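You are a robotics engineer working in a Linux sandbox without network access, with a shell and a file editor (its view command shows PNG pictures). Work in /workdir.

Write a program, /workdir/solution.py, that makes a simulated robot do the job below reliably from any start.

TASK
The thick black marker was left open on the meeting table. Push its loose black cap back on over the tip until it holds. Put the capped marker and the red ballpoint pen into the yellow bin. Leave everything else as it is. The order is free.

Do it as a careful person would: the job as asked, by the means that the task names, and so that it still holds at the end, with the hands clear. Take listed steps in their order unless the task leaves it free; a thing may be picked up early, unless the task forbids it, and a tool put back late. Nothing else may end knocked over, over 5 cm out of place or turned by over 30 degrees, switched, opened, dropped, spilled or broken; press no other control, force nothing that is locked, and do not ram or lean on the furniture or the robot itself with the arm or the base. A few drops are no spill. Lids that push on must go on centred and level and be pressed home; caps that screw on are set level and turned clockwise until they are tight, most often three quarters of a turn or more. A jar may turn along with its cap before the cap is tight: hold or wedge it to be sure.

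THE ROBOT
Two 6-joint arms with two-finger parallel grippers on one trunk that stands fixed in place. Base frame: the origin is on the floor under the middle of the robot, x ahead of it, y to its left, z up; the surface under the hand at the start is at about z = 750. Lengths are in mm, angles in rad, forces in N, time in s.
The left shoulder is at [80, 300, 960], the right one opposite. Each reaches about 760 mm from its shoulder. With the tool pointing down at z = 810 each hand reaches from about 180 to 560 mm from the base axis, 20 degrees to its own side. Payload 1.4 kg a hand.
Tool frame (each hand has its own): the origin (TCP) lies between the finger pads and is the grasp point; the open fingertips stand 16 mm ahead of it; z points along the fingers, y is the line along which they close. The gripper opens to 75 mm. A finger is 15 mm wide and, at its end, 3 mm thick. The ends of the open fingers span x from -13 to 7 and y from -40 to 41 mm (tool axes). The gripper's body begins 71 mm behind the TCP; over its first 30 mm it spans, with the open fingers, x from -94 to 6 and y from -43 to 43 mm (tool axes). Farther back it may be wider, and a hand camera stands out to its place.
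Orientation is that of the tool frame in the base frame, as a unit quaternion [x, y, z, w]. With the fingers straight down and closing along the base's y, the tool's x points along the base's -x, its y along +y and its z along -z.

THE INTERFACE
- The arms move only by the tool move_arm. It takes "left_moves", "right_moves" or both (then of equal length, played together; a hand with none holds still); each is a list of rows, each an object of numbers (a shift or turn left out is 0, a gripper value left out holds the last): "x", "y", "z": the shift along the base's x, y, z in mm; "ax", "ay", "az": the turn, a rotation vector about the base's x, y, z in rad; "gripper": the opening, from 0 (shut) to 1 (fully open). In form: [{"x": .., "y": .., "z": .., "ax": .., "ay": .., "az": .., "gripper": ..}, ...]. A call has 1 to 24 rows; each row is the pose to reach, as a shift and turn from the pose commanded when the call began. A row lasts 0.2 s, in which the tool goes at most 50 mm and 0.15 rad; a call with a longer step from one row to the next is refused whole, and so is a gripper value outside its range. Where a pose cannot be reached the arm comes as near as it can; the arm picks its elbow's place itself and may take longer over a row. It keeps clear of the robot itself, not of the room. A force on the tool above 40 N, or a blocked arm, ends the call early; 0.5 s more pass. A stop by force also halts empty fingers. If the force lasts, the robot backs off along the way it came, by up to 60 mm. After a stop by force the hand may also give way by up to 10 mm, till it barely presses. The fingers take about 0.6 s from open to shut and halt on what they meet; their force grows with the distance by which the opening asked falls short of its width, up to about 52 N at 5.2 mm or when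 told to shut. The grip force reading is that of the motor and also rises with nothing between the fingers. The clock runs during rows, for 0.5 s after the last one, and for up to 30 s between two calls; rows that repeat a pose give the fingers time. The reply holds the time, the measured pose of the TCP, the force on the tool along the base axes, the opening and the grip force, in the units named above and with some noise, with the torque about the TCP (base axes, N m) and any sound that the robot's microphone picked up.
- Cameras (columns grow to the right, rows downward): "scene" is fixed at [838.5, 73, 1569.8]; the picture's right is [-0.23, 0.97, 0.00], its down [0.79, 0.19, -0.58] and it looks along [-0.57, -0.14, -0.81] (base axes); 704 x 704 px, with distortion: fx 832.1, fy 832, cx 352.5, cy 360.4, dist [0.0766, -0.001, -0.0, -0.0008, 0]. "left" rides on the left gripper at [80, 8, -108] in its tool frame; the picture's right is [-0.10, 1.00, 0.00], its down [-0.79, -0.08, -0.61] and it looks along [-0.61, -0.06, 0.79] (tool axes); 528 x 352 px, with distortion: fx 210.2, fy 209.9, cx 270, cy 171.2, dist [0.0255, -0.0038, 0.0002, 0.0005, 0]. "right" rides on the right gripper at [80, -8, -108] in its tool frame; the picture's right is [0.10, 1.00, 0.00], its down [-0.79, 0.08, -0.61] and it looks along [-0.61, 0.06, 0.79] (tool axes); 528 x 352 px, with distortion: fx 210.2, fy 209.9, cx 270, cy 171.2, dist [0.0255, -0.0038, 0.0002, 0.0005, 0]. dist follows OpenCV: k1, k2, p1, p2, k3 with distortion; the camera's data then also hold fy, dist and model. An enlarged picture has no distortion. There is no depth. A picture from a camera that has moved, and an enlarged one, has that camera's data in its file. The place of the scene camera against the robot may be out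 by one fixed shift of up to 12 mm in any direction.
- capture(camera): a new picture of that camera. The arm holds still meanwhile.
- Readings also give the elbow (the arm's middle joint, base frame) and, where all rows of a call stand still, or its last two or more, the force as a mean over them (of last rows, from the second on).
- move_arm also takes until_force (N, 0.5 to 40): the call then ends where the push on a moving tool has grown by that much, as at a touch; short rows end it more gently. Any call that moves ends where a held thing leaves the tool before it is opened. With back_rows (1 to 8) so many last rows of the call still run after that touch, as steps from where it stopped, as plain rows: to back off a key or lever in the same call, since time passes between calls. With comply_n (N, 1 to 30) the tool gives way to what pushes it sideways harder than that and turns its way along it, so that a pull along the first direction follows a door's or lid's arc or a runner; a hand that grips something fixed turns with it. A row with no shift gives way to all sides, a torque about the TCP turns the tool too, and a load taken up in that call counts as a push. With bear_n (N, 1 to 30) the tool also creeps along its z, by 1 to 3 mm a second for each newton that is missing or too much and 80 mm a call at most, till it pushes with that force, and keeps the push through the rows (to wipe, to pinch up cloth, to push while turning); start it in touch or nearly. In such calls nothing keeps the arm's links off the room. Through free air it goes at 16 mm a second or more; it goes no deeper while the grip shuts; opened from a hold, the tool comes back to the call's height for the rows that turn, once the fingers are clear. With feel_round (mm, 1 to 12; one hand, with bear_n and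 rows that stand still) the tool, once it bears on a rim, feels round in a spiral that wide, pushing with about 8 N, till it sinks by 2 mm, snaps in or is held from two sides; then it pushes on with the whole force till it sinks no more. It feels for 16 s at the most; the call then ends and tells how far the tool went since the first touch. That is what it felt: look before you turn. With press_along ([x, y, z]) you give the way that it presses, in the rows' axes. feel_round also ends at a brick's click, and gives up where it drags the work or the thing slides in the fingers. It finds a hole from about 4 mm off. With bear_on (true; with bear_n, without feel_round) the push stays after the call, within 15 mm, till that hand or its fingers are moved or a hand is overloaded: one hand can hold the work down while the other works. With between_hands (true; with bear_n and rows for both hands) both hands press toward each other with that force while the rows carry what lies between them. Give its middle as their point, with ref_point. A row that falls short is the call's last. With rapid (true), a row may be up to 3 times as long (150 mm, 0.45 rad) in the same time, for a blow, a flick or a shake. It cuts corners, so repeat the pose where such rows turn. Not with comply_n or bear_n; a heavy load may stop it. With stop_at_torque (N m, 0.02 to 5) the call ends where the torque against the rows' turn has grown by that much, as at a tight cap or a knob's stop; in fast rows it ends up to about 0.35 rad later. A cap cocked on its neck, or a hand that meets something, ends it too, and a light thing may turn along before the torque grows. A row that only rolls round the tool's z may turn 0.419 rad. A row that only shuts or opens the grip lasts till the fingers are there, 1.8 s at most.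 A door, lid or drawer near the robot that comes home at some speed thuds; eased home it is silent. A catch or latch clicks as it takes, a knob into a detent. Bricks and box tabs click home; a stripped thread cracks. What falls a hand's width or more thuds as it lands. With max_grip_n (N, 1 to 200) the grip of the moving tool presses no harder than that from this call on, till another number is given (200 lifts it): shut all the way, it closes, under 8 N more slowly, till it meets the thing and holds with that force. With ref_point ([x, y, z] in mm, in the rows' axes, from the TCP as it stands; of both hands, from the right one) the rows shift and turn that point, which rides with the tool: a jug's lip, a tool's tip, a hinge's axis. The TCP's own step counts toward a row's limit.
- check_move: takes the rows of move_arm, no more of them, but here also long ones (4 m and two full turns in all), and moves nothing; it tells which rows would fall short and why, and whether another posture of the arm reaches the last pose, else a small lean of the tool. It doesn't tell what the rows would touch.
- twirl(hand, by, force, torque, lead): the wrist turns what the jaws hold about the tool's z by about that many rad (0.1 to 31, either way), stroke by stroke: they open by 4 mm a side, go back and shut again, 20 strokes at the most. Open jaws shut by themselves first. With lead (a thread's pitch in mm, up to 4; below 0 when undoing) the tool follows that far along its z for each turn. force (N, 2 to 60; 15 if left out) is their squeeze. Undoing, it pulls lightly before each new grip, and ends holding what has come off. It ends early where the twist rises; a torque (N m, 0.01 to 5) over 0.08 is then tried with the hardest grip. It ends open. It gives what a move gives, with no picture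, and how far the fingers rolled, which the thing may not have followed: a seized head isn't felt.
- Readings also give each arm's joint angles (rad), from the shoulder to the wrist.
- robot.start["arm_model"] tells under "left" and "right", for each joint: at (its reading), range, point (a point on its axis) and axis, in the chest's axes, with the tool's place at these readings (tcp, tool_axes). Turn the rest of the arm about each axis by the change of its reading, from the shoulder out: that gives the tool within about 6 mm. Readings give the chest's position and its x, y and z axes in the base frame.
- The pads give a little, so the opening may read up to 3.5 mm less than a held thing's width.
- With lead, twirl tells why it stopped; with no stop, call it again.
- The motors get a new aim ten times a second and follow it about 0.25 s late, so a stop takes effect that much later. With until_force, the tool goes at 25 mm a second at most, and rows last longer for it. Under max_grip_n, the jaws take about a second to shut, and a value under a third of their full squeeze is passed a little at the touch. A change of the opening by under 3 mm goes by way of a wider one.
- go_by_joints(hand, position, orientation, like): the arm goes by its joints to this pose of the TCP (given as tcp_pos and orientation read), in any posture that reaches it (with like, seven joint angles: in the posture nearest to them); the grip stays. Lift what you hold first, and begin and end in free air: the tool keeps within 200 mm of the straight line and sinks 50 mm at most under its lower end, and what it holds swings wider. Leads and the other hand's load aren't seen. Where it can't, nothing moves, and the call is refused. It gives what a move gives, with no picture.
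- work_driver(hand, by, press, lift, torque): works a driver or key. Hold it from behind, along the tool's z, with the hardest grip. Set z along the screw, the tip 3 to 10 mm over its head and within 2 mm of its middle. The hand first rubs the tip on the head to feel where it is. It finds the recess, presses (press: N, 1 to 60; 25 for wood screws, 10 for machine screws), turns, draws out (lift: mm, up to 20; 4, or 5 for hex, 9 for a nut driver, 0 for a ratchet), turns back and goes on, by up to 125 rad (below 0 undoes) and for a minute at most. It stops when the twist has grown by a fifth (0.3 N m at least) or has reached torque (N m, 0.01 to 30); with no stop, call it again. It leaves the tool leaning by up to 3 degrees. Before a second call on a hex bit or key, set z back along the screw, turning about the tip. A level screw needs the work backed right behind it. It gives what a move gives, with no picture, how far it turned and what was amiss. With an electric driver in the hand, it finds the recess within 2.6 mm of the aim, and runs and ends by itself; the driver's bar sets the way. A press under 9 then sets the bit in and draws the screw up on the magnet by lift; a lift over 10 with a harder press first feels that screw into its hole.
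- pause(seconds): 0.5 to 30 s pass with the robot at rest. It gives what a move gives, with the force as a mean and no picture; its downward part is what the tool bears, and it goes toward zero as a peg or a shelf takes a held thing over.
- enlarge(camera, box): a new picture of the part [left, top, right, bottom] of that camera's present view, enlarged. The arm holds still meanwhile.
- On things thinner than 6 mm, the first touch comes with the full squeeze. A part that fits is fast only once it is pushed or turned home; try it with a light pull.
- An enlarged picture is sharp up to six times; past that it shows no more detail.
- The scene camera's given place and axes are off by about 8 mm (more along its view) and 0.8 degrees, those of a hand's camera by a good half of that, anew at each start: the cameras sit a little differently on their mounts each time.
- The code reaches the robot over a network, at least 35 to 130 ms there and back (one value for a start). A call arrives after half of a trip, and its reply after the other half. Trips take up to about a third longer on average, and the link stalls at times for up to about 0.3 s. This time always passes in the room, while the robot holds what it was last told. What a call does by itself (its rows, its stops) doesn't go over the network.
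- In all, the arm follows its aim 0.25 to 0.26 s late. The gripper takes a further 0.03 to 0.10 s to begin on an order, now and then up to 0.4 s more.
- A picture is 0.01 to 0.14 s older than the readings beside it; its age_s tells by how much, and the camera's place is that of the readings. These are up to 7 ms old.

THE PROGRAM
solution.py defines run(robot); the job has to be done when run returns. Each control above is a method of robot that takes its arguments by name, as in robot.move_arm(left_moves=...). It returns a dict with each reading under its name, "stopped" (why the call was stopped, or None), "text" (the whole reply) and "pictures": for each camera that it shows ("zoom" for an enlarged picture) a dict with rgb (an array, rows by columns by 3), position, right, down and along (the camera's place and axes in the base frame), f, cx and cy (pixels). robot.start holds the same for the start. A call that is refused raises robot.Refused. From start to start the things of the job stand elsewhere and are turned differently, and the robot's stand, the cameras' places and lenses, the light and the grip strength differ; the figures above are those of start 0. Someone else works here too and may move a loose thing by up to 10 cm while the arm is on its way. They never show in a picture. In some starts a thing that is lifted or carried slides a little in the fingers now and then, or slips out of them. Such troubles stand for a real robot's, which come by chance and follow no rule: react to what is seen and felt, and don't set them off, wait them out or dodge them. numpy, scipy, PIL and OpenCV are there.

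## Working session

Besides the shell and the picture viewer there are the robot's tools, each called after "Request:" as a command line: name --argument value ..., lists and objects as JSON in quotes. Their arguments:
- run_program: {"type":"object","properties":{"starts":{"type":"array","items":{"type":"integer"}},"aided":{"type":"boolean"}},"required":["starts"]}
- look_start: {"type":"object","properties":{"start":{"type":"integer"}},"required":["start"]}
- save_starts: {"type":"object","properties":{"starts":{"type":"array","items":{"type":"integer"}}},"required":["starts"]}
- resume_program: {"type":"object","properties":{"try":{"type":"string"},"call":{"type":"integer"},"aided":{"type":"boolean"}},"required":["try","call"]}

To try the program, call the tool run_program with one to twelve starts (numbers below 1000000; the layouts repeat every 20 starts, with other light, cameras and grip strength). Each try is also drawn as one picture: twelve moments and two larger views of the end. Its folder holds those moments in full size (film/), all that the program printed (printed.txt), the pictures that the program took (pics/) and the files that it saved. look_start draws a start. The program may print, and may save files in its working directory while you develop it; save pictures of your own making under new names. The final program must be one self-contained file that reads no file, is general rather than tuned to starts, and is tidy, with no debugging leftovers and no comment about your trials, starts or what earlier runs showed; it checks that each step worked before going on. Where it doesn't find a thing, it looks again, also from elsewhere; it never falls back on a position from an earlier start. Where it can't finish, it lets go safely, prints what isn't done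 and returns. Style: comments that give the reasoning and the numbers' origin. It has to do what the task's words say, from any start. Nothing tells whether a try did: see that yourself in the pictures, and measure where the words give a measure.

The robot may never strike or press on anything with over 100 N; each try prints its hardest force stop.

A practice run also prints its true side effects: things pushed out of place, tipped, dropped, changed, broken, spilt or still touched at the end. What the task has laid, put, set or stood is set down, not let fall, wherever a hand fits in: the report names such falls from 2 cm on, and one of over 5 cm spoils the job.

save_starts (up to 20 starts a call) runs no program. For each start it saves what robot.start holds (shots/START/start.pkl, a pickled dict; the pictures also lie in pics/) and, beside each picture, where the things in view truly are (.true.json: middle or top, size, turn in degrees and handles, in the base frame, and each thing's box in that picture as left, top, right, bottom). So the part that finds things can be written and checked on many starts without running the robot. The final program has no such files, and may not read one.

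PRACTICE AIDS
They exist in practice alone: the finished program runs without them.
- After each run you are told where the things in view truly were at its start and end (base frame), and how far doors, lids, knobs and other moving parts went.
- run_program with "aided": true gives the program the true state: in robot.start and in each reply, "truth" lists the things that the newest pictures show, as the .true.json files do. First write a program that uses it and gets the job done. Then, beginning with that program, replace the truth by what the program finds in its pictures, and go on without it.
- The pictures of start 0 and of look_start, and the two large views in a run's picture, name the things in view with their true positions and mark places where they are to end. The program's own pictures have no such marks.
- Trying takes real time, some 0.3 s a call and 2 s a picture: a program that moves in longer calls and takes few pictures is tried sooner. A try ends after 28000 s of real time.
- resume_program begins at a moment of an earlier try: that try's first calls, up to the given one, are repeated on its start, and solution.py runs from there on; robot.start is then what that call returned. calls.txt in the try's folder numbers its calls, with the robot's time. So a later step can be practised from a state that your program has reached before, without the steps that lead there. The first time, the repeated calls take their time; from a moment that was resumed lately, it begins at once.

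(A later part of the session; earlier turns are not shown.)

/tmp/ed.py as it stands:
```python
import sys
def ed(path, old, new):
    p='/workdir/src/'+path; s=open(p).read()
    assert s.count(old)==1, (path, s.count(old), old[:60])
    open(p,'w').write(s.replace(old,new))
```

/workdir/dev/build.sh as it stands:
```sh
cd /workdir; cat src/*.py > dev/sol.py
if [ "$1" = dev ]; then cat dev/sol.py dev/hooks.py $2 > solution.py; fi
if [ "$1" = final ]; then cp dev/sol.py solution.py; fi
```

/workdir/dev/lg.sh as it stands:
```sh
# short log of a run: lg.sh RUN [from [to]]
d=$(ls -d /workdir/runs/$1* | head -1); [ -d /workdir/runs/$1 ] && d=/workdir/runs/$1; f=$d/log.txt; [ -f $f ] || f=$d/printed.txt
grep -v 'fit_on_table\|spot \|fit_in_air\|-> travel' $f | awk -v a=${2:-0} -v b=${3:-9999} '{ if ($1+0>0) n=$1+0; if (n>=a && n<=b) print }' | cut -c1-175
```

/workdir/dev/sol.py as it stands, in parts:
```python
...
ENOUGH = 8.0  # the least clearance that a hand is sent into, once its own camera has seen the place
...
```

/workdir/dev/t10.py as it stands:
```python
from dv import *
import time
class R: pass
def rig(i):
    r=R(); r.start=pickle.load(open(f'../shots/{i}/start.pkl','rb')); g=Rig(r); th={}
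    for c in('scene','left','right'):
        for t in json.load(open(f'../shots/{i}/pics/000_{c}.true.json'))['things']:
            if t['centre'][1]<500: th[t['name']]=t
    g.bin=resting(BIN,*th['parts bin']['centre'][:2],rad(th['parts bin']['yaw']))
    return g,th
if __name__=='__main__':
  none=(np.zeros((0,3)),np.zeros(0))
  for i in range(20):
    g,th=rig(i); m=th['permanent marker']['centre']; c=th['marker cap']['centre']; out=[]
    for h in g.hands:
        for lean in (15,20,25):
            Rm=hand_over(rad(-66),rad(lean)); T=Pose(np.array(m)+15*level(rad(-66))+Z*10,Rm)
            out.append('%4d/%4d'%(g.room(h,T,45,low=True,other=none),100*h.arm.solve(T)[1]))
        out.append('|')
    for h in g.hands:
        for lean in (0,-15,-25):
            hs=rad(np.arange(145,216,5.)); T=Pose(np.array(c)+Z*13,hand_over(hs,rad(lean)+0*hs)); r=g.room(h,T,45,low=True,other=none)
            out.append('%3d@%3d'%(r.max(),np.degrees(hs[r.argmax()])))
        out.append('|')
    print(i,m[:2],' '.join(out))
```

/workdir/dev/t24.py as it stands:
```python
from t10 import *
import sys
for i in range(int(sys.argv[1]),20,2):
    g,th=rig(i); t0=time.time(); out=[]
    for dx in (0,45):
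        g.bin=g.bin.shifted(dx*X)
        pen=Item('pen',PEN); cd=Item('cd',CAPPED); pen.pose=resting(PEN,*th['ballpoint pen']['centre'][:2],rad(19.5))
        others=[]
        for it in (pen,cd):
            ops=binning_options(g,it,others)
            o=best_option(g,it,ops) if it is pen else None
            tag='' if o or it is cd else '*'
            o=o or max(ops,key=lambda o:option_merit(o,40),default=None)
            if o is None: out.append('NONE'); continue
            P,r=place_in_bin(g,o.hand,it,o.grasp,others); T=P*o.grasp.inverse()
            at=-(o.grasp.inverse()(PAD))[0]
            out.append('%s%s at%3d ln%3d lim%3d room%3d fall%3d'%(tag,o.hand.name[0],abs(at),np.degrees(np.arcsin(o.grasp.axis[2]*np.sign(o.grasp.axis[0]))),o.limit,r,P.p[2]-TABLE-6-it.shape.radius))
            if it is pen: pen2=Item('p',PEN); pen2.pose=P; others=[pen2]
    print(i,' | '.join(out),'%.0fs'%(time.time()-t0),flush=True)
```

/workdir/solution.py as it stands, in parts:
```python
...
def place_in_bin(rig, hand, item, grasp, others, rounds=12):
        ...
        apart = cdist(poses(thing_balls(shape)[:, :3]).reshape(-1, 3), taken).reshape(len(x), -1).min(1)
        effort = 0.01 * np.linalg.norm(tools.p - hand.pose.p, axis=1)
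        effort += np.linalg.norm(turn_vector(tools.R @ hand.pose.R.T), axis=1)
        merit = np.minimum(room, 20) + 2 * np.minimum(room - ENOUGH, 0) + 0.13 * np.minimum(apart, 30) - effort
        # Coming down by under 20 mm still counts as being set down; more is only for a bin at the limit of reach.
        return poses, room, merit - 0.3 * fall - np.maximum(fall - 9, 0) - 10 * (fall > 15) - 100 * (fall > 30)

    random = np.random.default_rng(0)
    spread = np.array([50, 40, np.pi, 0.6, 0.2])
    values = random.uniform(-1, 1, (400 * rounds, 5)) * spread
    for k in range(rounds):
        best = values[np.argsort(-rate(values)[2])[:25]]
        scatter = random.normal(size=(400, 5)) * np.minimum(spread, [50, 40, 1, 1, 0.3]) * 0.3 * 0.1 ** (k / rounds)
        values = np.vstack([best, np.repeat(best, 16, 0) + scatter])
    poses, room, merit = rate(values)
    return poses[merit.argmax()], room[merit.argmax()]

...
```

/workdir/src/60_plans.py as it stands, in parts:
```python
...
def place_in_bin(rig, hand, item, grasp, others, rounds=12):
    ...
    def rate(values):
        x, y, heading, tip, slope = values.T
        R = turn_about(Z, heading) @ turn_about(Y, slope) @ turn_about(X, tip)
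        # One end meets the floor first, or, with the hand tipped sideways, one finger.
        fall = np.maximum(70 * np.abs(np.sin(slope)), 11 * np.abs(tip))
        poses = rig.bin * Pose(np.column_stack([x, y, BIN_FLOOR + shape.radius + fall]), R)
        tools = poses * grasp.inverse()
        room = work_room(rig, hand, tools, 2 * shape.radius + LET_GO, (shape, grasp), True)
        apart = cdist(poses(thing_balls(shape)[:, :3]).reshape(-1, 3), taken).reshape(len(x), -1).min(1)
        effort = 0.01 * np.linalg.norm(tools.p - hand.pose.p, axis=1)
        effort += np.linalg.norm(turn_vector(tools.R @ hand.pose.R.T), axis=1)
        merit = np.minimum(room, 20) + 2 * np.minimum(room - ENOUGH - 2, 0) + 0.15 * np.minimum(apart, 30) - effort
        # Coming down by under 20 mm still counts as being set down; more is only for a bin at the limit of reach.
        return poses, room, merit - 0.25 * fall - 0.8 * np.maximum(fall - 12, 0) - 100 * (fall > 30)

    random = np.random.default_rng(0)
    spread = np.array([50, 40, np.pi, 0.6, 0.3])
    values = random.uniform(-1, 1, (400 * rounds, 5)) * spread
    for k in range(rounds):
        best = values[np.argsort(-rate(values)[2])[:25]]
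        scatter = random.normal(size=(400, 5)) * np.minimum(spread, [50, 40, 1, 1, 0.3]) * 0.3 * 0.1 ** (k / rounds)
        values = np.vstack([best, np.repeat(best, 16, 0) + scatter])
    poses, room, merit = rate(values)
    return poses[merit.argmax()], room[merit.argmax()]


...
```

```bash
cd /workdir && cat > /tmp/e1.py <<'EOF'
import sys; sys.path.insert(0,'/tmp')
from ed import ed
ed('60_plans.py','''        merit = np.minimum(room, 20) + 2 * np.minimum(room - ENOUGH - 2, 0) + 0.15 * np.minimum(apart, 30) - effort
        # Coming down by under 20 mm still counts as being set down; more is only for a bin at the limit of reach.
        return poses, room, merit - 0.25 * fall - 0.8 * np.maximum(fall - 12, 0) - 100 * (fall > 30)
''','''        merit = np.minimum(room, 20) + 2 * np.minimum(room - ENOUGH, 0) + 0.15 * np.minimum(apart, 30) - effort
        # Coming down by under 20 mm still counts as being set down; more is only for a bin at the limit of reach.
        return poses, room, merit - 0.3 * fall - np.maximum(fall - 9, 0) - 10 * (fall > 15) - 100 * (fall > 30)
''')
ed('60_plans.py','''    spread = np.array([50, 40, np.pi, 0.6, 0.3])''','''    spread = np.array([50, 40, np.pi, 0.6, 0.2])''')
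ed('60_plans.py','''np.minimum(spread, [50, 40, 1, 1, 0.3])''','''np.minimum(spread, [50, 40, 1, 1, 1])''')
EOF
python3 /tmp/e1.py && bash dev/build.sh && cd dev && (python3 t24.py 0 > /tmp/a0.txt & python3 t24.py 1 > /tmp/a1.txt; wait; sort -n /tmp/a0.txt /tmp/a1.txt)
```

```text
0 r at 14 ln-35 lim 20 room 20 fall  4 | r at 14 ln-35 lim 19 room 19 fall  4 | r at 38 ln-35 lim 19 room 17 fall  3 | r at 38 ln-35 lim 17 room 15 fall  2 21s
1 r at 38 ln-25 lim 11 room 11 fall  9 | r at 52 ln-35 lim 10 room  7 fall 10 | r at 38 ln-25 lim  6 room  4 fall  7 | r at 38 ln-35 lim  6 room  6 fall 14 16s
2 r at 38 ln  0 lim 20 room 19 fall  4 | r at 15 ln-14 lim 19 room 19 fall  7 | r at 37 ln-14 lim 17 room 16 fall  8 | r at 15 ln  0 lim 13 room 14 fall  5 17s
3 r at 37 ln-14 lim 13 room 12 fall  6 | r at 53 ln  0 lim 10 room 10 fall  8 | r at 38 ln-35 lim  7 room  8 fall 11 | r at 38 ln-35 lim  6 room  8 fall 12 17s
4 r at 14 ln-25 lim 20 room 20 fall  2 | r at 15 ln  0 lim 18 room 19 fall  8 | r at 38 ln-35 lim 16 room 17 fall  4 | r at 14 ln-25 lim 13 room 13 fall  4 15s
5 r at 37 ln-14 lim 14 room 15 fall  9 | r at 15 ln  0 lim 10 room 12 fall  4 | r at 38 ln-35 lim  7 room  1 fall  6 | r at 38 ln-35 lim  6 room  6 fall 14 15s
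6 r at 15 ln  0 lim 15 room 15 fall  4 | r at 15 ln-14 lim 15 room 15 fall  8 | l at 14 ln-35 lim 10 room  9 fall  5 | l at 52 ln-35 lim 12 room 12 fall  4 15s
7 r at 37 ln-14 lim 18 room 16 fall  9 | r at 53 ln  0 lim 15 room 15 fall  5 | r at 37 ln-14 lim 13 room 11 fall  6 | r at 53 ln  0 lim 10 room 10 fall  7 15s
8 r at 15 ln-14 lim 16 room 16 fall  4 | r at 15 ln  0 lim 15 room 15 fall  5 | r at 38 ln-25 lim  8 room  7 fall  9 | r at 15 ln-14 lim  6 room  6 fall  9 13s
9 r at 14 ln-25 lim 20 room 20 fall  2 | r at 15 ln  0 lim 19 room 19 fall  7 | r at 15 ln-14 lim 21 room 20 fall  2 | r at 15 ln-14 lim 19 room 19 fall  1 17s
10 r at 38 ln-25 lim 14 room 12 fall  8 | r at 53 ln-14 lim 14 room 11 fall  3 | r at 38 ln-25 lim 10 room  8 fall  8 | r at 52 ln-35 lim  9 room 10 fall 11 21s
11 r at 37 ln-14 lim 18 room 16 fall  9 | r at 53 ln  0 lim 16 room 16 fall  3 | r at 37 ln-14 lim 16 room 13 fall  7 | r at 38 ln-14 lim 12 room 10 fall  3 22s
12 r at 38 ln  0 lim 19 room 18 fall  3 | r at 15 ln-14 lim 17 room 16 fall 11 | r at 37 ln-14 lim 16 room 15 fall  8 | r at 38 ln-14 lim 12 room  9 fall  3 19s
13 r at 15 ln-14 lim 20 room 20 fall  2 | r at 15 ln  0 lim 18 room 19 fall  6 | r at 15 ln 14 lim 16 room 17 fall  4 | r at 38 ln-25 lim 17 room 17 fall  6 19s
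14 r at 37 ln-14 lim 17 room 17 fall  9 | r at 53 ln  0 lim 15 room 16 fall  8 | r at 37 ln-14 lim 13 room 12 fall  4 | r at 53 ln  0 lim 10 room 10 fall  9 18s
15 r at 37 ln-14 lim 17 room 16 fall  8 | r at 53 ln  0 lim 13 room 15 fall  9 | r at 37 ln-14 lim 12 room 10 fall  3 | r at 52 ln-25 lim 11 room 13 fall  8 20s
16 r at 14 ln-25 lim 20 room 20 fall  2 | r at 15 ln 14 lim 18 room 20 fall  3 | r at 38 ln-35 lim 16 room 15 fall  4 | r at 14 ln-35 lim 12 room 13 fall  4 19s
17 r at 14 ln-25 lim 21 room 20 fall  2 | l at 15 ln-14 lim 20 room 20 fall  0 | r at 15 ln-14 lim 19 room 19 fall  8 | l at 14 ln-25 lim 20 room 20 fall  1 21s
18 r at 37 ln-14 lim 17 room 16 fall  8 | r at 53 ln  0 lim 14 room 14 fall  8 | r at 37 ln-14 lim 12 room 10 fall  4 | r at 38 ln-25 lim  9 room  9 fall  8 17s
19 r at 15 ln-14 lim 20 room 20 fall  2 | r at 15 ln-14 lim 20 room 19 fall  4 | r at 14 ln-35 lim 19 room 20 fall  5 | l at 15 ln  0 lim 17 room 17 fall  5 17s
```

```bash
cd /workdir && bash dev/build.sh dev
```

```text
(no output)
```

Request:
run_program --starts '[61,63,65,66,68,70,75,78,81,83,64,62]' --aided true

```text
start 61: the program ran to its end; ended at 252 s after 159 calls; force stops 0; side effects: none; picture: runs/018_start61/film.png
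truly, at the start (base frame, mm): permanent marker middle [369.0, 152.0, 758.0], turned -97.0 degrees; parts bin middle [601.0, -35.0, 805.0], turned 9.0 degrees; ballpoint pen middle [424.0, -187.0, 755.0], turned -70.0 degrees; red pen button middle [358.0, -212.0, 755.0], slid to -0.0 (shut 0.0, open 5.0); pencil middle [510.0, 219.0, 754.0], turned -85.0 degrees; marker cap middle [351.0, -50.0, 771.0], turned -90.0 degrees; ballpoint pen middle [620.0, 645.0, 755.0], turned 169.0 degrees
truly, at the end (base frame, mm): permanent marker middle [619.0, -18.0, 773.0], turned -65.0 degrees; parts bin middle [601.0, -35.0, 805.0], turned 9.0 degrees; ballpoint pen middle [635.0, -12.0, 761.0], turned -35.0 degrees; pencil middle [510.0, 219.0, 754.0], turned -85.0 degrees; red pen button middle [596.0, -71.0, 761.0], slid to -0.0 (shut 0.0, open 5.0); marker cap middle [568.0, -35.0, 767.0], turned -20.0 degrees
truly, parts that move: red pen button slides from 0 (shut) to 5 (open) mm: -0 at the start, -0 to -0 on the way, -0 at the end; cable box lid turns from 0 (shut) to 105 (open) degrees: -0 at the start, -0 to -0 on the way, -0 at the end

start 63: the program ran to its end; ended at 312 s after 187 calls; force stops 0; side effects: none; picture: runs/018_start63/film.png
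truly, at the start (base frame, mm): permanent marker middle [369.0, 102.0, 758.0], turned -97.0 degrees; parts bin middle [617.0, -105.0, 805.0], turned 4.0 degrees; ballpoint pen middle [424.0, -237.0, 755.0], turned -70.0 degrees; red pen button middle [358.0, -262.0, 755.0], slid to -0.0 (shut 0.0, open 5.0); pencil middle [510.0, 169.0, 754.0], turned -85.0 degrees; marker cap middle [351.0, -100.0, 771.0], turned -90.0 degrees; ballpoint pen middle [620.0, 595.0, 755.0], turned 169.0 degrees; cable box lid middle [756.0, -100.0, 748.0], turned to -0.0 degrees (shut 0.0, open 105.0); clear pen button middle [634.0, 665.0, 755.0], slid to -0.0 (shut 0.0, open 5.0)
truly, at the end (base frame, mm): permanent marker middle [622.0, -95.0, 765.0], turned 139.0 degrees; parts bin middle [617.0, -105.0, 805.0], turned 4.0 degrees; ballpoint pen middle [650.0, -107.0, 761.0], turned -37.0 degrees; pencil middle [510.0, 169.0, 754.0], turned -85.0 degrees; marker cap middle [587.0, -136.0, 764.0], turned 139.0 degrees; red pen button middle [607.0, -162.0, 761.0], slid to -0.0 (shut 0.0, open 5.0); cable box lid middle [756.0, -100.0, 748.0], turned to -0.0 degrees (shut 0.0, open 105.0)
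truly, parts that move: red pen button slides from 0 (shut) to 5 (open) mm: -0 at the start, -0 to -0 on the way, -0 at the end; cable box lid turns from 0 (shut) to 105 (open) degrees: -0 at the start, -0 to -0 on the way, -0 at the end; clear pen button slides from 0 (shut) to 5 (open) mm: -0 at the start, -0 to -0 on the way, -0 at the end; white pen button slides from 0 (shut) to 5 (open) mm: -0 at the start, -0 to -0 on the way, -0 at the end

start 65: the program ran to its end; ended at 281 s after 171 calls; force stops 0; side effects: none; picture: runs/018_start65/film.png
truly, at the start (base frame, mm): permanent marker middle [369.0, 152.0, 758.0], turned -97.0 degrees; parts bin middle [631.0, -134.0, 805.0], turned 83.0 degrees; ballpoint pen middle [424.0, -187.0, 755.0], turned -70.0 degrees; red pen button middle [358.0, -212.0, 755.0], slid to -0.0 (shut 0.0, open 5.0); pencil middle [510.0, 219.0, 754.0], turned -85.0 degrees; marker cap middle [351.0, -50.0, 771.0], turned -90.0 degrees; ballpoint pen middle [620.0, 645.0, 755.0], turned 169.0 degrees
truly, at the end (base frame, mm): permanent marker middle [645.0, -187.0, 765.0], turned -178.0 degrees; parts bin middle [598.0, -186.0, 805.0], turned 87.0 degrees; ballpoint pen middle [626.0, -196.0, 761.0], turned -4.0 degrees; pencil middle [510.0, 219.0, 754.0], turned -85.0 degrees; red pen button middle [622.0, -266.0, 761.0], slid to -0.0 (shut 0.0, open 5.0); marker cap middle [641.0, -133.0, 765.0], turned -178.0 degrees
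truly, parts that move: red pen button slides from 0 (shut) to 5 (open) mm: -0 at the start, -0 to -0 on the way, -0 at the end; cable box lid turns from 0 (shut) to 105 (open) degrees: -0 at the start, -0 to -0 on the way, -0 at the end
7 Setback: the bin has been moved.

start 66: the program ran to its end; ended at 308 s after 190 calls; force stops 0; side effects: none; picture: runs/018_start66/film.png
truly, at the start (base frame, mm): permanent marker middle [319.0, 202.0, 758.0], turned -97.0 degrees; parts bin middle [581.0, -41.0, 805.0], turned 103.0 degrees; ballpoint pen middle [374.0, -137.0, 755.0], turned -70.0 degrees; pencil middle [460.0, 269.0, 754.0], turned -85.0 degrees; red pen button middle [308.0, -162.0, 755.0], slid to -0.0 (shut 0.0, open 5.0); marker cap middle [301.0, 0.0, 771.0], turned -90.0 degrees; cable box lid middle [706.0, 0.0, 748.0], turned to -0.0 degrees (shut 0.0, open 105.0)
truly, at the end (base frame, mm): permanent marker middle [612.0, -41.0, 765.0], turned 11.0 degrees; parts bin middle [580.0, -42.0, 805.0], turned 103.0 degrees; ballpoint pen middle [637.0, -30.0, 761.0], turned -166.0 degrees; pencil middle [460.0, 269.0, 754.0], turned -85.0 degrees; marker cap middle [624.0, -94.0, 764.0], turned -169.0 degrees; red pen button middle [619.0, 38.0, 761.0], slid to -0.0 (shut 0.0, open 5.0); cable box lid middle [706.0, 0.0, 748.0], turned to -0.0 degrees (shut 0.0, open 105.0)
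truly, parts that move: red pen button slides from 0 (shut) to 5 (open) mm: -0 at the start, -0 to -0 on the way, -0 at the end; cable box lid turns from 0 (shut) to 105 (open) degrees: -0 at the start, -0 to -0 on the way, -0 at the end
149 Setback: the marker is no longer where it was.
159 Setback: the marker is no longer where it was.

start 68: the program ran to its end; ended at 271 s after 160 calls; force stops 0; side effects: none; picture: runs/018_start68/film.png
truly, at the start (base frame, mm): permanent marker middle [369.0, 152.0, 758.0], turned -97.0 degrees; parts bin middle [620.0, -154.0, 805.0], turned 108.0 degrees; ballpoint pen middle [424.0, -187.0, 755.0], turned -70.0 degrees; red pen button middle [358.0, -212.0, 755.0], slid to -0.0 (shut 0.0, open 5.0); pencil middle [510.0, 219.0, 754.0], turned -85.0 degrees; marker cap middle [351.0, -50.0, 771.0], turned -90.0 degrees; ballpoint pen middle [620.0, 645.0, 755.0], turned 169.0 degrees
truly, at the end (base frame, mm): permanent marker middle [661.0, -151.0, 765.0], turned -165.0 degrees; parts bin middle [619.0, -155.0, 805.0], turned 109.0 degrees; ballpoint pen middle [674.0, -144.0, 761.0], turned -165.0 degrees; pencil middle [510.0, 219.0, 754.0], turned -85.0 degrees; marker cap middle [646.0, -99.0, 764.0], turned 15.0 degrees; red pen button middle [655.0, -76.0, 761.0], slid to -0.0 (shut 0.0, open 5.0)
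truly, parts that move: red pen button slides from 0 (shut) to 5 (open) mm: -0 at the start, -0 to -0 on the way, -0 at the end; cable box lid turns from 0 (shut) to 105 (open) degrees: -0 at the start, -0 to -0 on the way, -0 at the end

start 70: the program ran to its end; ended at 283 s after 171 calls; force stops 0; side effects: none; picture: runs/018_start70/film.png
truly, at the start (base frame, mm): permanent marker middle [369.0, 202.0, 758.0], turned -97.0 degrees; parts bin middle [557.0, -6.0, 805.0], turned -4.0 degrees; ballpoint pen middle [424.0, -137.0, 755.0], turned -70.0 degrees; pencil middle [510.0, 269.0, 754.0], turned -85.0 degrees; red pen button middle [358.0, -162.0, 755.0], slid to -0.0 (shut 0.0, open 5.0); marker cap middle [351.0, 0.0, 771.0], turned -90.0 degrees
truly, at the end (base frame, mm): permanent marker middle [559.0, -37.0, 767.0], turned -110.0 degrees; parts bin middle [557.0, -6.0, 805.0], turned -4.0 degrees; ballpoint pen middle [575.0, 15.0, 761.0], turned -85.0 degrees; pencil middle [510.0, 269.0, 754.0], turned -85.0 degrees; red pen button middle [505.0, 10.0, 761.0], slid to -0.0 (shut 0.0, open 5.0); marker cap middle [610.0, -56.0, 767.0], turned -110.0 degrees
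truly, parts that move: red pen button slides from 0 (shut) to 5 (open) mm: -0 at the start, -0 to -0 on the way, -0 at the end; cable box lid turns from 0 (shut) to 105 (open) degrees: -0 at the start, -0 to -0 on the way, -0 at the end

start 75: the program ran to its end; ended at 307 s after 194 calls; force stops 0; side effects: none; picture: runs/018_start75/film.png
truly, at the start (base frame, mm): permanent marker middle [319.0, 102.0, 758.0], turned -97.0 degrees; parts bin middle [546.0, -59.0, 805.0], turned 23.0 degrees; ballpoint pen middle [374.0, -237.0, 755.0], turned -70.0 degrees; red pen button middle [308.0, -262.0, 755.0], slid to -0.0 (shut 0.0, open 5.0); pencil middle [460.0, 169.0, 754.0], turned -85.0 degrees; marker cap middle [301.0, -100.0, 771.0], turned -90.0 degrees; ballpoint pen middle [570.0, 595.0, 755.0], turned 169.0 degrees; cable box lid middle [706.0, -100.0, 748.0], turned to -0.0 degrees (shut 0.0, open 105.0); clear pen button middle [584.0, 665.0, 755.0], slid to -0.0 (shut 0.0, open 5.0); ballpoint pen middle [657.0, 618.0, 755.0], turned 26.0 degrees
truly, at the end (base frame, mm): permanent marker middle [562.0, -72.0, 765.0], turned 134.0 degrees; parts bin middle [546.0, -59.0, 805.0], turned 23.0 degrees; ballpoint pen middle [545.0, -26.0, 761.0], turned -78.0 degrees; pencil middle [460.0, 169.0, 754.0], turned -85.0 degrees; marker cap middle [522.0, -109.0, 765.0], turned -46.0 degrees; red pen button middle [476.0, -41.0, 761.0], slid to -0.0 (shut 0.0, open 5.0); cable box lid middle [706.0, -100.0, 748.0], turned to -0.0 degrees (shut 0.0, open 105.0)
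truly, parts that move: red pen button slides from 0 (shut) to 5 (open) mm: -0 at the start, -0 to -0 on the way, -0 at the end; cable box lid turns from 0 (shut) to 105 (open) degrees: -0 at the start, -0 to -0 on the way, -0 at the end; clear pen button slides from 0 (shut) to 5 (open) mm: -0 at the start, -0 to -0 on the way, -0 at the end
149 Setback: the marker slipped out of the right hand.
164 Setback: the marker slipped out of the right hand.

start 78: the program ran to its end; ended at 262 s after 174 calls; force stops 0; side effects: none; picture: runs/018_start78/film.png
truly, at the start (base frame, mm): permanent marker middle [319.0, 102.0, 758.0], turned -97.0 degrees; parts bin middle [558.0, -50.0, 805.0], turned 8.0 degrees; ballpoint pen middle [374.0, -237.0, 755.0], turned -70.0 degrees; red pen button middle [308.0, -262.0, 755.0], slid to -0.0 (shut 0.0, open 5.0); pencil middle [460.0, 169.0, 754.0], turned -85.0 degrees; marker cap middle [301.0, -100.0, 771.0], turned -90.0 degrees; ballpoint pen middle [570.0, 595.0, 755.0], turned 169.0 degrees; cable box lid middle [706.0, -100.0, 748.0], turned to -0.0 degrees (shut 0.0, open 105.0); ballpoint pen middle [657.0, 618.0, 755.0], turned 26.0 degrees; clear pen button middle [584.0, 665.0, 755.0], slid to -0.0 (shut 0.0, open 5.0)
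truly, at the end (base frame, mm): permanent marker middle [566.0, -36.0, 765.0], turned 88.0 degrees; parts bin middle [558.0, -49.0, 805.0], turned 8.0 degrees; ballpoint pen middle [562.0, -11.0, 761.0], turned -95.0 degrees; pencil middle [460.0, 169.0, 754.0], turned -85.0 degrees; marker cap middle [512.0, -35.0, 764.0], turned 88.0 degrees; red pen button middle [492.0, -6.0, 761.0], slid to -0.0 (shut 0.0, open 5.0); cable box lid middle [706.0, -100.0, 748.0], turned to -0.0 degrees (shut 0.0, open 105.0)
truly, parts that move: red pen button slides from 0 (shut) to 5 (open) mm: -0 at the start, -0 to -0 on the way, -0 at the end; cable box lid turns from 0 (shut) to 105 (open) degrees: -0 at the start, -0 to -0 on the way, -0 at the end; clear pen button slides from 0 (shut) to 5 (open) mm: -0 at the start, -0 to -0 on the way, -0 at the end

start 81: the program ran to its end; ended at 267 s after 174 calls; force stops 0; side effects: none; picture: runs/018_start81/film.png
truly, at the start (base frame, mm): permanent marker middle [369.0, 152.0, 758.0], turned -97.0 degrees; parts bin middle [601.0, -35.0, 805.0], turned 9.0 degrees; ballpoint pen middle [424.0, -187.0, 755.0], turned -70.0 degrees; red pen button middle [358.0, -212.0, 755.0], slid to -0.0 (shut 0.0, open 5.0); pencil middle [510.0, 219.0, 754.0], turned -85.0 degrees; marker cap middle [351.0, -50.0, 771.0], turned -90.0 degrees; ballpoint pen middle [620.0, 645.0, 755.0], turned 169.0 degrees
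truly, at the end (base frame, mm): permanent marker middle [616.0, -38.0, 765.0], turned 84.0 degrees; parts bin middle [602.0, -34.0, 805.0], turned 9.0 degrees; ballpoint pen middle [615.0, 7.0, 761.0], turned -104.0 degrees; pencil middle [510.0, 219.0, 754.0], turned -85.0 degrees; marker cap middle [562.0, -34.0, 764.0], turned 84.0 degrees
truly, parts that move: red pen button slides from 0 (shut) to 5 (open) mm: -0 at the start, -0 to -0 on the way, -0 at the end; cable box lid turns from 0 (shut) to 105 (open) degrees: -0 at the start, -0 to -0 on the way, -0 at the end

start 83: the program ran to its end; ended at 290 s after 180 calls; force stops 0; side effects: none; picture: runs/018_start83/film.png
truly, at the start (base frame, mm): permanent marker middle [369.0, 102.0, 758.0], turned -97.0 degrees; parts bin middle [617.0, -105.0, 805.0], turned 4.0 degrees; ballpoint pen middle [424.0, -237.0, 755.0], turned -70.0 degrees; red pen button middle [358.0, -262.0, 755.0], slid to -0.0 (shut 0.0, open 5.0); pencil middle [510.0, 169.0, 754.0], turned -85.0 degrees; marker cap middle [351.0, -100.0, 771.0], turned -90.0 degrees; ballpoint pen middle [620.0, 595.0, 755.0], turned 169.0 degrees; cable box lid middle [756.0, -100.0, 748.0], turned to -0.0 degrees (shut 0.0, open 105.0)
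truly, at the end (base frame, mm): permanent marker middle [595.0, -38.0, 765.0], turned 78.0 degrees; parts bin middle [586.0, -50.0, 805.0], turned 4.0 degrees; ballpoint pen middle [601.0, -8.0, 761.0], turned -108.0 degrees; pencil middle [510.0, 169.0, 754.0], turned -85.0 degrees; marker cap middle [542.0, -25.0, 764.0], turned 78.0 degrees; red pen button middle [533.0, 13.0, 761.0], slid to -0.0 (shut 0.0, open 5.0); cable box lid middle [756.0, -100.0, 748.0], turned to -0.0 degrees (shut 0.0, open 105.0)
truly, parts that move: red pen button slides from 0 (shut) to 5 (open) mm: -0 at the start, -0 to -0 on the way, -0 at the end; cable box lid turns from 0 (shut) to 105 (open) degrees: -0 at the start, -0 to -0 on the way, -0 at the end
4 Setback: the bin is not where it seemed to be.

start 64: the program ran to its end; ended at 251 s after 160 calls; force stops 0; side effects: none; picture: runs/018_start64/film.png
truly, at the start (base frame, mm): permanent marker middle [369.0, 152.0, 758.0], turned -97.0 degrees; parts bin middle [591.0, -94.0, 805.0], turned -93.0 degrees; ballpoint pen middle [424.0, -187.0, 755.0], turned -70.0 degrees; red pen button middle [358.0, -212.0, 755.0], slid to -0.0 (shut 0.0, open 5.0); pencil middle [510.0, 219.0, 754.0], turned -85.0 degrees; marker cap middle [351.0, -50.0, 771.0], turned -90.0 degrees; ballpoint pen middle [620.0, 645.0, 755.0], turned 169.0 degrees
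truly, at the end (base frame, mm): permanent marker middle [613.0, -95.0, 765.0], turned -18.0 degrees; parts bin middle [588.0, -93.0, 805.0], turned -93.0 degrees; ballpoint pen middle [637.0, -97.0, 761.0], turned -16.0 degrees; pencil middle [510.0, 219.0, 754.0], turned -85.0 degrees; marker cap middle [598.0, -147.0, 765.0], turned -18.0 degrees; red pen button middle [617.0, -164.0, 761.0], slid to -0.0 (shut 0.0, open 5.0)
truly, parts that move: red pen button slides from 0 (shut) to 5 (open) mm: -0 at the start, -0 to -0 on the way, -0 at the end; cable box lid turns from 0 (shut) to 105 (open) degrees: -0 at the start, -0 to -0 on the way, -0 at the end

start 62: the program ran to its end; ended at 275 s after 170 calls; force stops 0; side effects: none; picture: runs/018_start62/film.png
truly, at the start (base frame, mm): permanent marker middle [319.0, 102.0, 758.0], turned -97.0 degrees; parts bin middle [567.0, -110.0, 805.0], turned 88.0 degrees; ballpoint pen middle [374.0, -237.0, 755.0], turned -70.0 degrees; red pen button middle [308.0, -262.0, 755.0], slid to -0.0 (shut 0.0, open 5.0); pencil middle [460.0, 169.0, 754.0], turned -85.0 degrees; marker cap middle [301.0, -100.0, 771.0], turned -90.0 degrees; ballpoint pen middle [570.0, 595.0, 755.0], turned 169.0 degrees; cable box lid middle [706.0, -100.0, 748.0], turned to -0.0 degrees (shut 0.0, open 105.0); ballpoint pen middle [657.0, 618.0, 755.0], turned 26.0 degrees; clear pen button middle [584.0, 665.0, 755.0], slid to -0.0 (shut 0.0, open 5.0)
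truly, at the end (base frame, mm): permanent marker middle [601.0, -120.0, 765.0], turned 1.0 degrees; parts bin middle [567.0, -110.0, 805.0], turned 88.0 degrees; ballpoint pen middle [616.0, -106.0, 761.0], turned -1.0 degrees; pencil middle [460.0, 169.0, 754.0], turned -85.0 degrees; marker cap middle [603.0, -174.0, 765.0], turned 1.0 degrees; red pen button middle [615.0, -176.0, 761.0], slid to -0.0 (shut 0.0, open 5.0); cable box lid middle [706.0, -100.0, 748.0], turned to -0.0 degrees (shut 0.0, open 105.0)
truly, parts that move: red pen button slides from 0 (shut) to 5 (open) mm: -0 at the start, -0 to -0 on the way, -0 at the end; cable box lid turns from 0 (shut) to 105 (open) degrees: -0 at the start, -0 to -0 on the way, -0 at the end; clear pen button slides from 0 (shut) to 5 (open) mm: -0 at the start, -0 to -0 on the way, -0 at the end
```

```bash
cd /workdir && (cd dev && python3 t26.py 018) ; bash dev/lg.sh 018_start66 135 190
```

```text
018_start65 2 right bin [-33. -52.] 4.0 ask {'x': 168, 'y': 49, 'z': 47}   z 933.3 elbow 0.93
018_start83 2 right bin [-33.  57.] 0.0 ask {'x': 96, 'y': 190, 'z': 65}   z 950.7 elbow 1.22
018_start83 177 right bin [ 2. -2.] 0.0 ask {}  grip z 775.2 elbow 0.67
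0.55 0.7 12 err pct [ 5.  12.3 13.1 14.9] dz [-6.9  0.6 13. ]
0.7 0.9 62 err pct [ 4.7 10.5 14.6 26.9] dz [-16.8   0.1  10.6]
0.9 1.3 134 err pct [ 6.7 13.6 22.3 31.1] dz [-23.9   0.2  13.3]
1.3 3 803 err pct [  4.3   7.2  12.2 217.6] dz [-13.7   0.    8.6]
137  218.4   -> check_grasp left True grasp [-16.7 0.0 5.3] hd1 el22 held [355.5 118.1 816.7] hd-100 el0 TRUE [355.0, 117.0, 821.0] yaw -32.0 tilt 89
139  222.7   -> touch_down [347.2 103.9 767.0] hd-99 lean23 vs goal [-0.7 -2.9 -2.8] F [-0.5, 1.6, 6.3]
139  222.7 let_go left [ 0.  0. 55.]
140  223.7   -> grip left 30.1
141  225.8   -> let_go [345.9 105.4 819.1] hd-99 lean22
141  225.8 put_away marker
141  225.8 find marker
142  225.8   -> confirm True [344.1 117.0 754.2] hd-99 el0 TRUE [346.0, 115.0, 759.0] yaw -10.0 tilt 90
142  225.8 pick marker left grasp [-44.2 0.0 40.2] hd180 el35 lim 19
147  245.2   -> track 0.71 [344.9 123.4 760.2] hd-99 el0 TRUE [346.0, 115.0, 759.0] yaw -10.0 tilt 90
149  247.2 Setback: the marker is no longer where it was.
149  247.2 recover
150  248.7 put_away marker
150  248.7 find marker
151  248.7   -> confirm False [344.9 123.4 760.2] hd-99 el0 TRUE [346.0, 115.0, 759.0] yaw -10.0 tilt 90
151  248.7 overlook [345. 123. 750.]
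154  252.7   -> confirm True [346.2 123.9 758.1] hd-99 el0 TRUE [346.0, 115.0, 759.0] yaw -10.0 tilt 90
154  252.7 pick marker left grasp [-31.9 0.0 31.6] hd180 el35 lim 16
157  260.3   -> track 0.72 [344.9 123.6 761.0] hd-99 el0 TRUE [346.0, 115.0, 759.0] yaw -10.0 tilt 90
159  262.3 Setback: the marker is no longer where it was.
159  262.3 recover
160  263.8 put_away marker
160  263.8 find marker
161  263.8   -> confirm False [344.9 123.6 761.0] hd-99 el0 TRUE [346.0, 115.0, 759.0] yaw -10.0 tilt 90
161  263.8 overlook [345. 124. 750.]
164  266.2   -> confirm True [341.6 118.0 754.4] hd-99 el0 TRUE [346.0, 115.0, 759.0] yaw -10.0 tilt 90
164  266.2 pick marker left grasp [-35.7 0.0 25.7] hd180 el25 lim 16
167  272.3   -> track 0.82 [343.7 123.0 760.5] hd-99 el0 TRUE [346.0, 115.0, 759.0] yaw -10.0 tilt 90
170  275.5   -> track 0.67 [345.4 125.7 761.0] hd-98 el0 TRUE [346.0, 115.0, 759.0] yaw -10.0 tilt 90
174  281.1   -> touch_down [356.8 167.2 766.1] hd80 lean25 vs goal [ 4.6 -1.1 -3.1] F [-0.9, -0.1, 5.5]
176  285.1   -> shut left 16.0
178  286.9   -> check_grasp left True grasp [-39.6 0.8 28.7] hd179 el27 held [347.0 119.3 805.8] hd-98 el-1 TRUE [347.0, 114.0, 808.0] yaw -9.0 tilt 90
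178  286.9 put_away marker
178  286.9    place_in_bin left [-5.2 -23.7 17.5] hd179 el1 room 17.4
181  290.8   -> check_grasp left True grasp [-41.1 0.6 30.5] hd179 el26 held [564.1 26.6 904.3] hd-80 el1 TRUE [562.0, 25.0, 910.0] yaw 6.0 tilt 87
182  290.8   -> measure_bin True [583.4 -37.5 744.8] hd103 el0 tilt [1.4 1.6 0. ] TRUE [582.0, -40.0, 805.0] yaw 102.0 tilt 0
186  298.7   -> touch_down [597.8 9.2 772.5] hd95 lean31 vs goal [ 4.1 -2.6  3.8] F [-4.5, 3.2, 3.3]
186  298.7 let_go left [-56.  67. 135.]
187  299.9   -> grip left 29.9
188  302.9   -> let_go [536.6 77.0 893.8] hd95 lean30
188  302.9 put_away marker
188  302.9 find marker
189  302.9   -> confirm True [612.9 -38.0 762.0] hd-77 el0 TRUE [612.0, -41.0, 765.0] yaw 11.0 tilt 90
189  302.9 recover
190  308.2 END real 564 cpu 47
```

```bash
cd /workdir && bash dev/lg.sh 018_start75 130 195; bash dev/lg.sh 018_start61 135 160
```

```text
130  208.9   -> check_grasp left True grasp [-18.2 -0.2 5.3] hd0 el20 held [350.2 78.1 813.7] hd-120 el1 TRUE [349.0, 74.0, 818.0] yaw -22.0 tilt 90
132  212.8   -> touch_down [343.2 64.4 768.9] hd-119 lean21 vs goal [ 0.9 -2.5 -0.9] F [-0.4, 1.6, 4.6]
132  212.8 let_go left [ 0.  0. 55.]
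133  214.0   -> grip left 29.9
134  216.0   -> let_go [343.4 67.3 819.0] hd-119 lean20
134  216.0 put_away marker
134  216.0 find marker
135  216.0   -> confirm True [350.3 79.2 754.1] hd-122 el0 TRUE [353.0, 73.0, 759.0] yaw 148.0 tilt 90
135  216.0 pick marker right grasp [-55.0 -0.0 7.6] hd0 el0 lim 14
139  228.2   -> track 0.91 [349.2 81.7 757.5] hd-121 el0 TRUE [353.0, 73.0, 759.0] yaw 148.0 tilt 90
141  230.3   -> track 0.86 [349.1 82.3 758.0] hd-121 el0 TRUE [353.0, 73.0, 759.0] yaw 148.0 tilt 90
143  233.7   -> touch_down [320.1 35.9 768.2] hd-121 lean0 vs goal [-0.2  0.4  2.6] F [-1.4, -1.5, 5.0]
145  237.7   -> shut right 18.6
147  239.5   -> check_grasp right True grasp [-55.6 -2.1 8.8] hd0 el1 held [348.6 81.3 804.3] hd-121 el0 TRUE [351.0, 72.0, 802.0] yaw 148.0 tilt 89
147  239.5 put_away marker
147  239.5    place_in_bin right [7.0 3.1 24.2] hd166 el-8 room 15.3
148  242.2    !! move_arm stopped in row 7 (right hand): the held thing left the tool; the commanded pose is now the measured one []
149  243.3 Setback: the marker slipped out of the right hand.
149  243.3 recover
150  244.4   -> grip right 29.9
150  244.4 put_away marker
150  244.4 find marker
151  244.4   -> confirm True [322.4 63.4 757.3] hd-127 el0 TRUE [327.0, 53.0, 759.0] yaw 142.0 tilt 90
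151  244.4 pick marker right grasp [-55.0 -0.0 7.6] hd0 el0 lim 16
154  251.0   -> track 0.86 [322.7 63.2 757.9] hd-127 el0 TRUE [327.0, 53.0, 759.0] yaw 142.0 tilt 90
156  253.0   -> track 0.81 [322.9 63.5 757.6] hd-127 el0 TRUE [327.0, 53.0, 759.0] yaw 142.0 tilt 90
160  258.3   -> touch_down [292.2 22.8 768.3] hd-127 lean0 vs goal [2.7 3.1 3.1] F [0.2, -0.6, 4.7]
162  261.9   -> shut right 16.8
163  264.2    !! move_arm stopped in row 6 (right hand): the held thing left the tool; the commanded pose is now the measured one []
164  265.2 Setback: the marker slipped out of the right hand.
164  265.2 recover
165  266.4   -> grip right 29.9
165  266.4 put_away marker
165  266.4 find marker
166  266.4   -> confirm True [319.1 59.2 758.5] hd-127 el0 TRUE [323.0, 49.0, 759.0] yaw 142.0 tilt 90
166  266.4 pick marker right grasp [-55.0 -0.0 7.6] hd0 el0 lim 16
169  271.7   -> track 0.87 [318.6 59.6 758.1] hd-127 el0 TRUE [323.0, 49.0, 759.0] yaw 142.0 tilt 90
172  274.6   -> track 0.80 [317.9 60.0 757.3] hd-127 el0 TRUE [323.0, 49.0, 759.0] yaw 142.0 tilt 90
175  278.9   -> touch_down [283.3 16.0 768.1] hd-127 lean0 vs goal [-1.  -0.4  3.2] F [-0.9, -1.1, 5.9]
177  283.2   -> shut right 16.0
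179  284.9   -> check_grasp right True grasp [-57.6 -0.6 9.0] hd0 el1 held [317.1 59.2 804.0] hd-127 el-1 TRUE [319.0, 50.0, 803.0] yaw 141.0 tilt 90
179  284.9 put_away marker
179  284.9    place_in_bin right [11.6 -21.7 23.3] hd-164 el-7 room 14.3
182  289.7   -> check_grasp right True grasp [-57.7 -0.4 9.1] hd0 el1 held [527.0 -32.3 912.5] hd-140 el-8 TRUE [525.0, -36.0, 912.0] yaw 133.0 tilt 97
183  289.7   -> measure_bin True [548.2 -53.3 748.4] hd23 el0 tilt [ 0.4 -0.6  0. ] TRUE [546.0, -59.0, 805.0] yaw 23.0 tilt 0
190  299.7   -> touch_down [528.5 -97.7 779.5] hd-140 lean22 vs goal [8.3 4.6 4.9] F [-4.6, -2.2, 1.7]
190  299.7 let_go right [-42.  31. 135.]
191  300.8   -> grip right 30.3
192  303.6   -> let_go [483.7 -70.2 897.9] hd-141 lean21
192  303.6 put_away marker
192  303.6 find marker
193  303.6   -> confirm True [562.3 -64.5 764.1] hd-135 el0 TRUE [562.0, -72.0, 765.0] yaw 134.0 tilt 90
193  303.6 recover
194  307.2 END real 573 cpu 48
137  220.9   -> track 0.87 [348.2 80.5 753.3] hd-119 el0 TRUE [348.0, 76.0, 758.0] yaw -32.0 tilt 90
139  223.2   -> track 0.78 [348.8 79.9 754.2] hd-119 el0 TRUE [348.0, 76.0, 758.0] yaw -32.0 tilt 90
141  226.6   -> touch_down [322.3 29.8 768.0] hd-119 lean15 vs goal [ 1.2 -0.3  5.5] F [-1.0, -1.3, 6.2]
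143  230.6   -> shut right 19.2
145  232.4   -> check_grasp right True grasp [-51.8 2.6 28.2] hd0 el-15 held [345.0 79.4 800.9] hd-118 el0 TRUE [342.0, 76.0, 804.0] yaw -31.0 tilt 89
145  232.4 put_away marker
145  232.4    place_in_bin right [15.2 13.0 21.6] hd-171 el-5 room 8.6
148  236.2   -> check_grasp right True grasp [-52.4 2.5 28.7] hd0 el-15 held [576.3 -44.1 899.3] hd-161 el-4 TRUE [570.0, -46.0, 905.0] yaw -68.0 tilt 95
149  236.2   -> measure_bin True [604.0 -32.9 746.4] hd10 el0 tilt [-0.3  0.9  0. ] TRUE [601.0, -35.0, 805.0] yaw 9.0 tilt 0
155  245.2   -> touch_down [569.0 -36.4 775.4] hd-162 lean21 vs goal [ 7.3  3.4 -0.3] F [-3.0, -1.5, 4.0]
155  245.2 let_go right [-46. -27. 135.]
156  246.2   -> grip right 33.4
157  249.0   -> let_go [516.6 -67.5 893.7] hd-162 lean20
157  249.0 put_away marker
157  249.0 find marker
158  249.0   -> confirm True [628.7 -13.1 764.6] hd20 el0 TRUE [619.0, -18.0, 773.0] yaw -65.0 tilt 97
158  249.0 recover
159  252.4 END real 482 cpu 42
```

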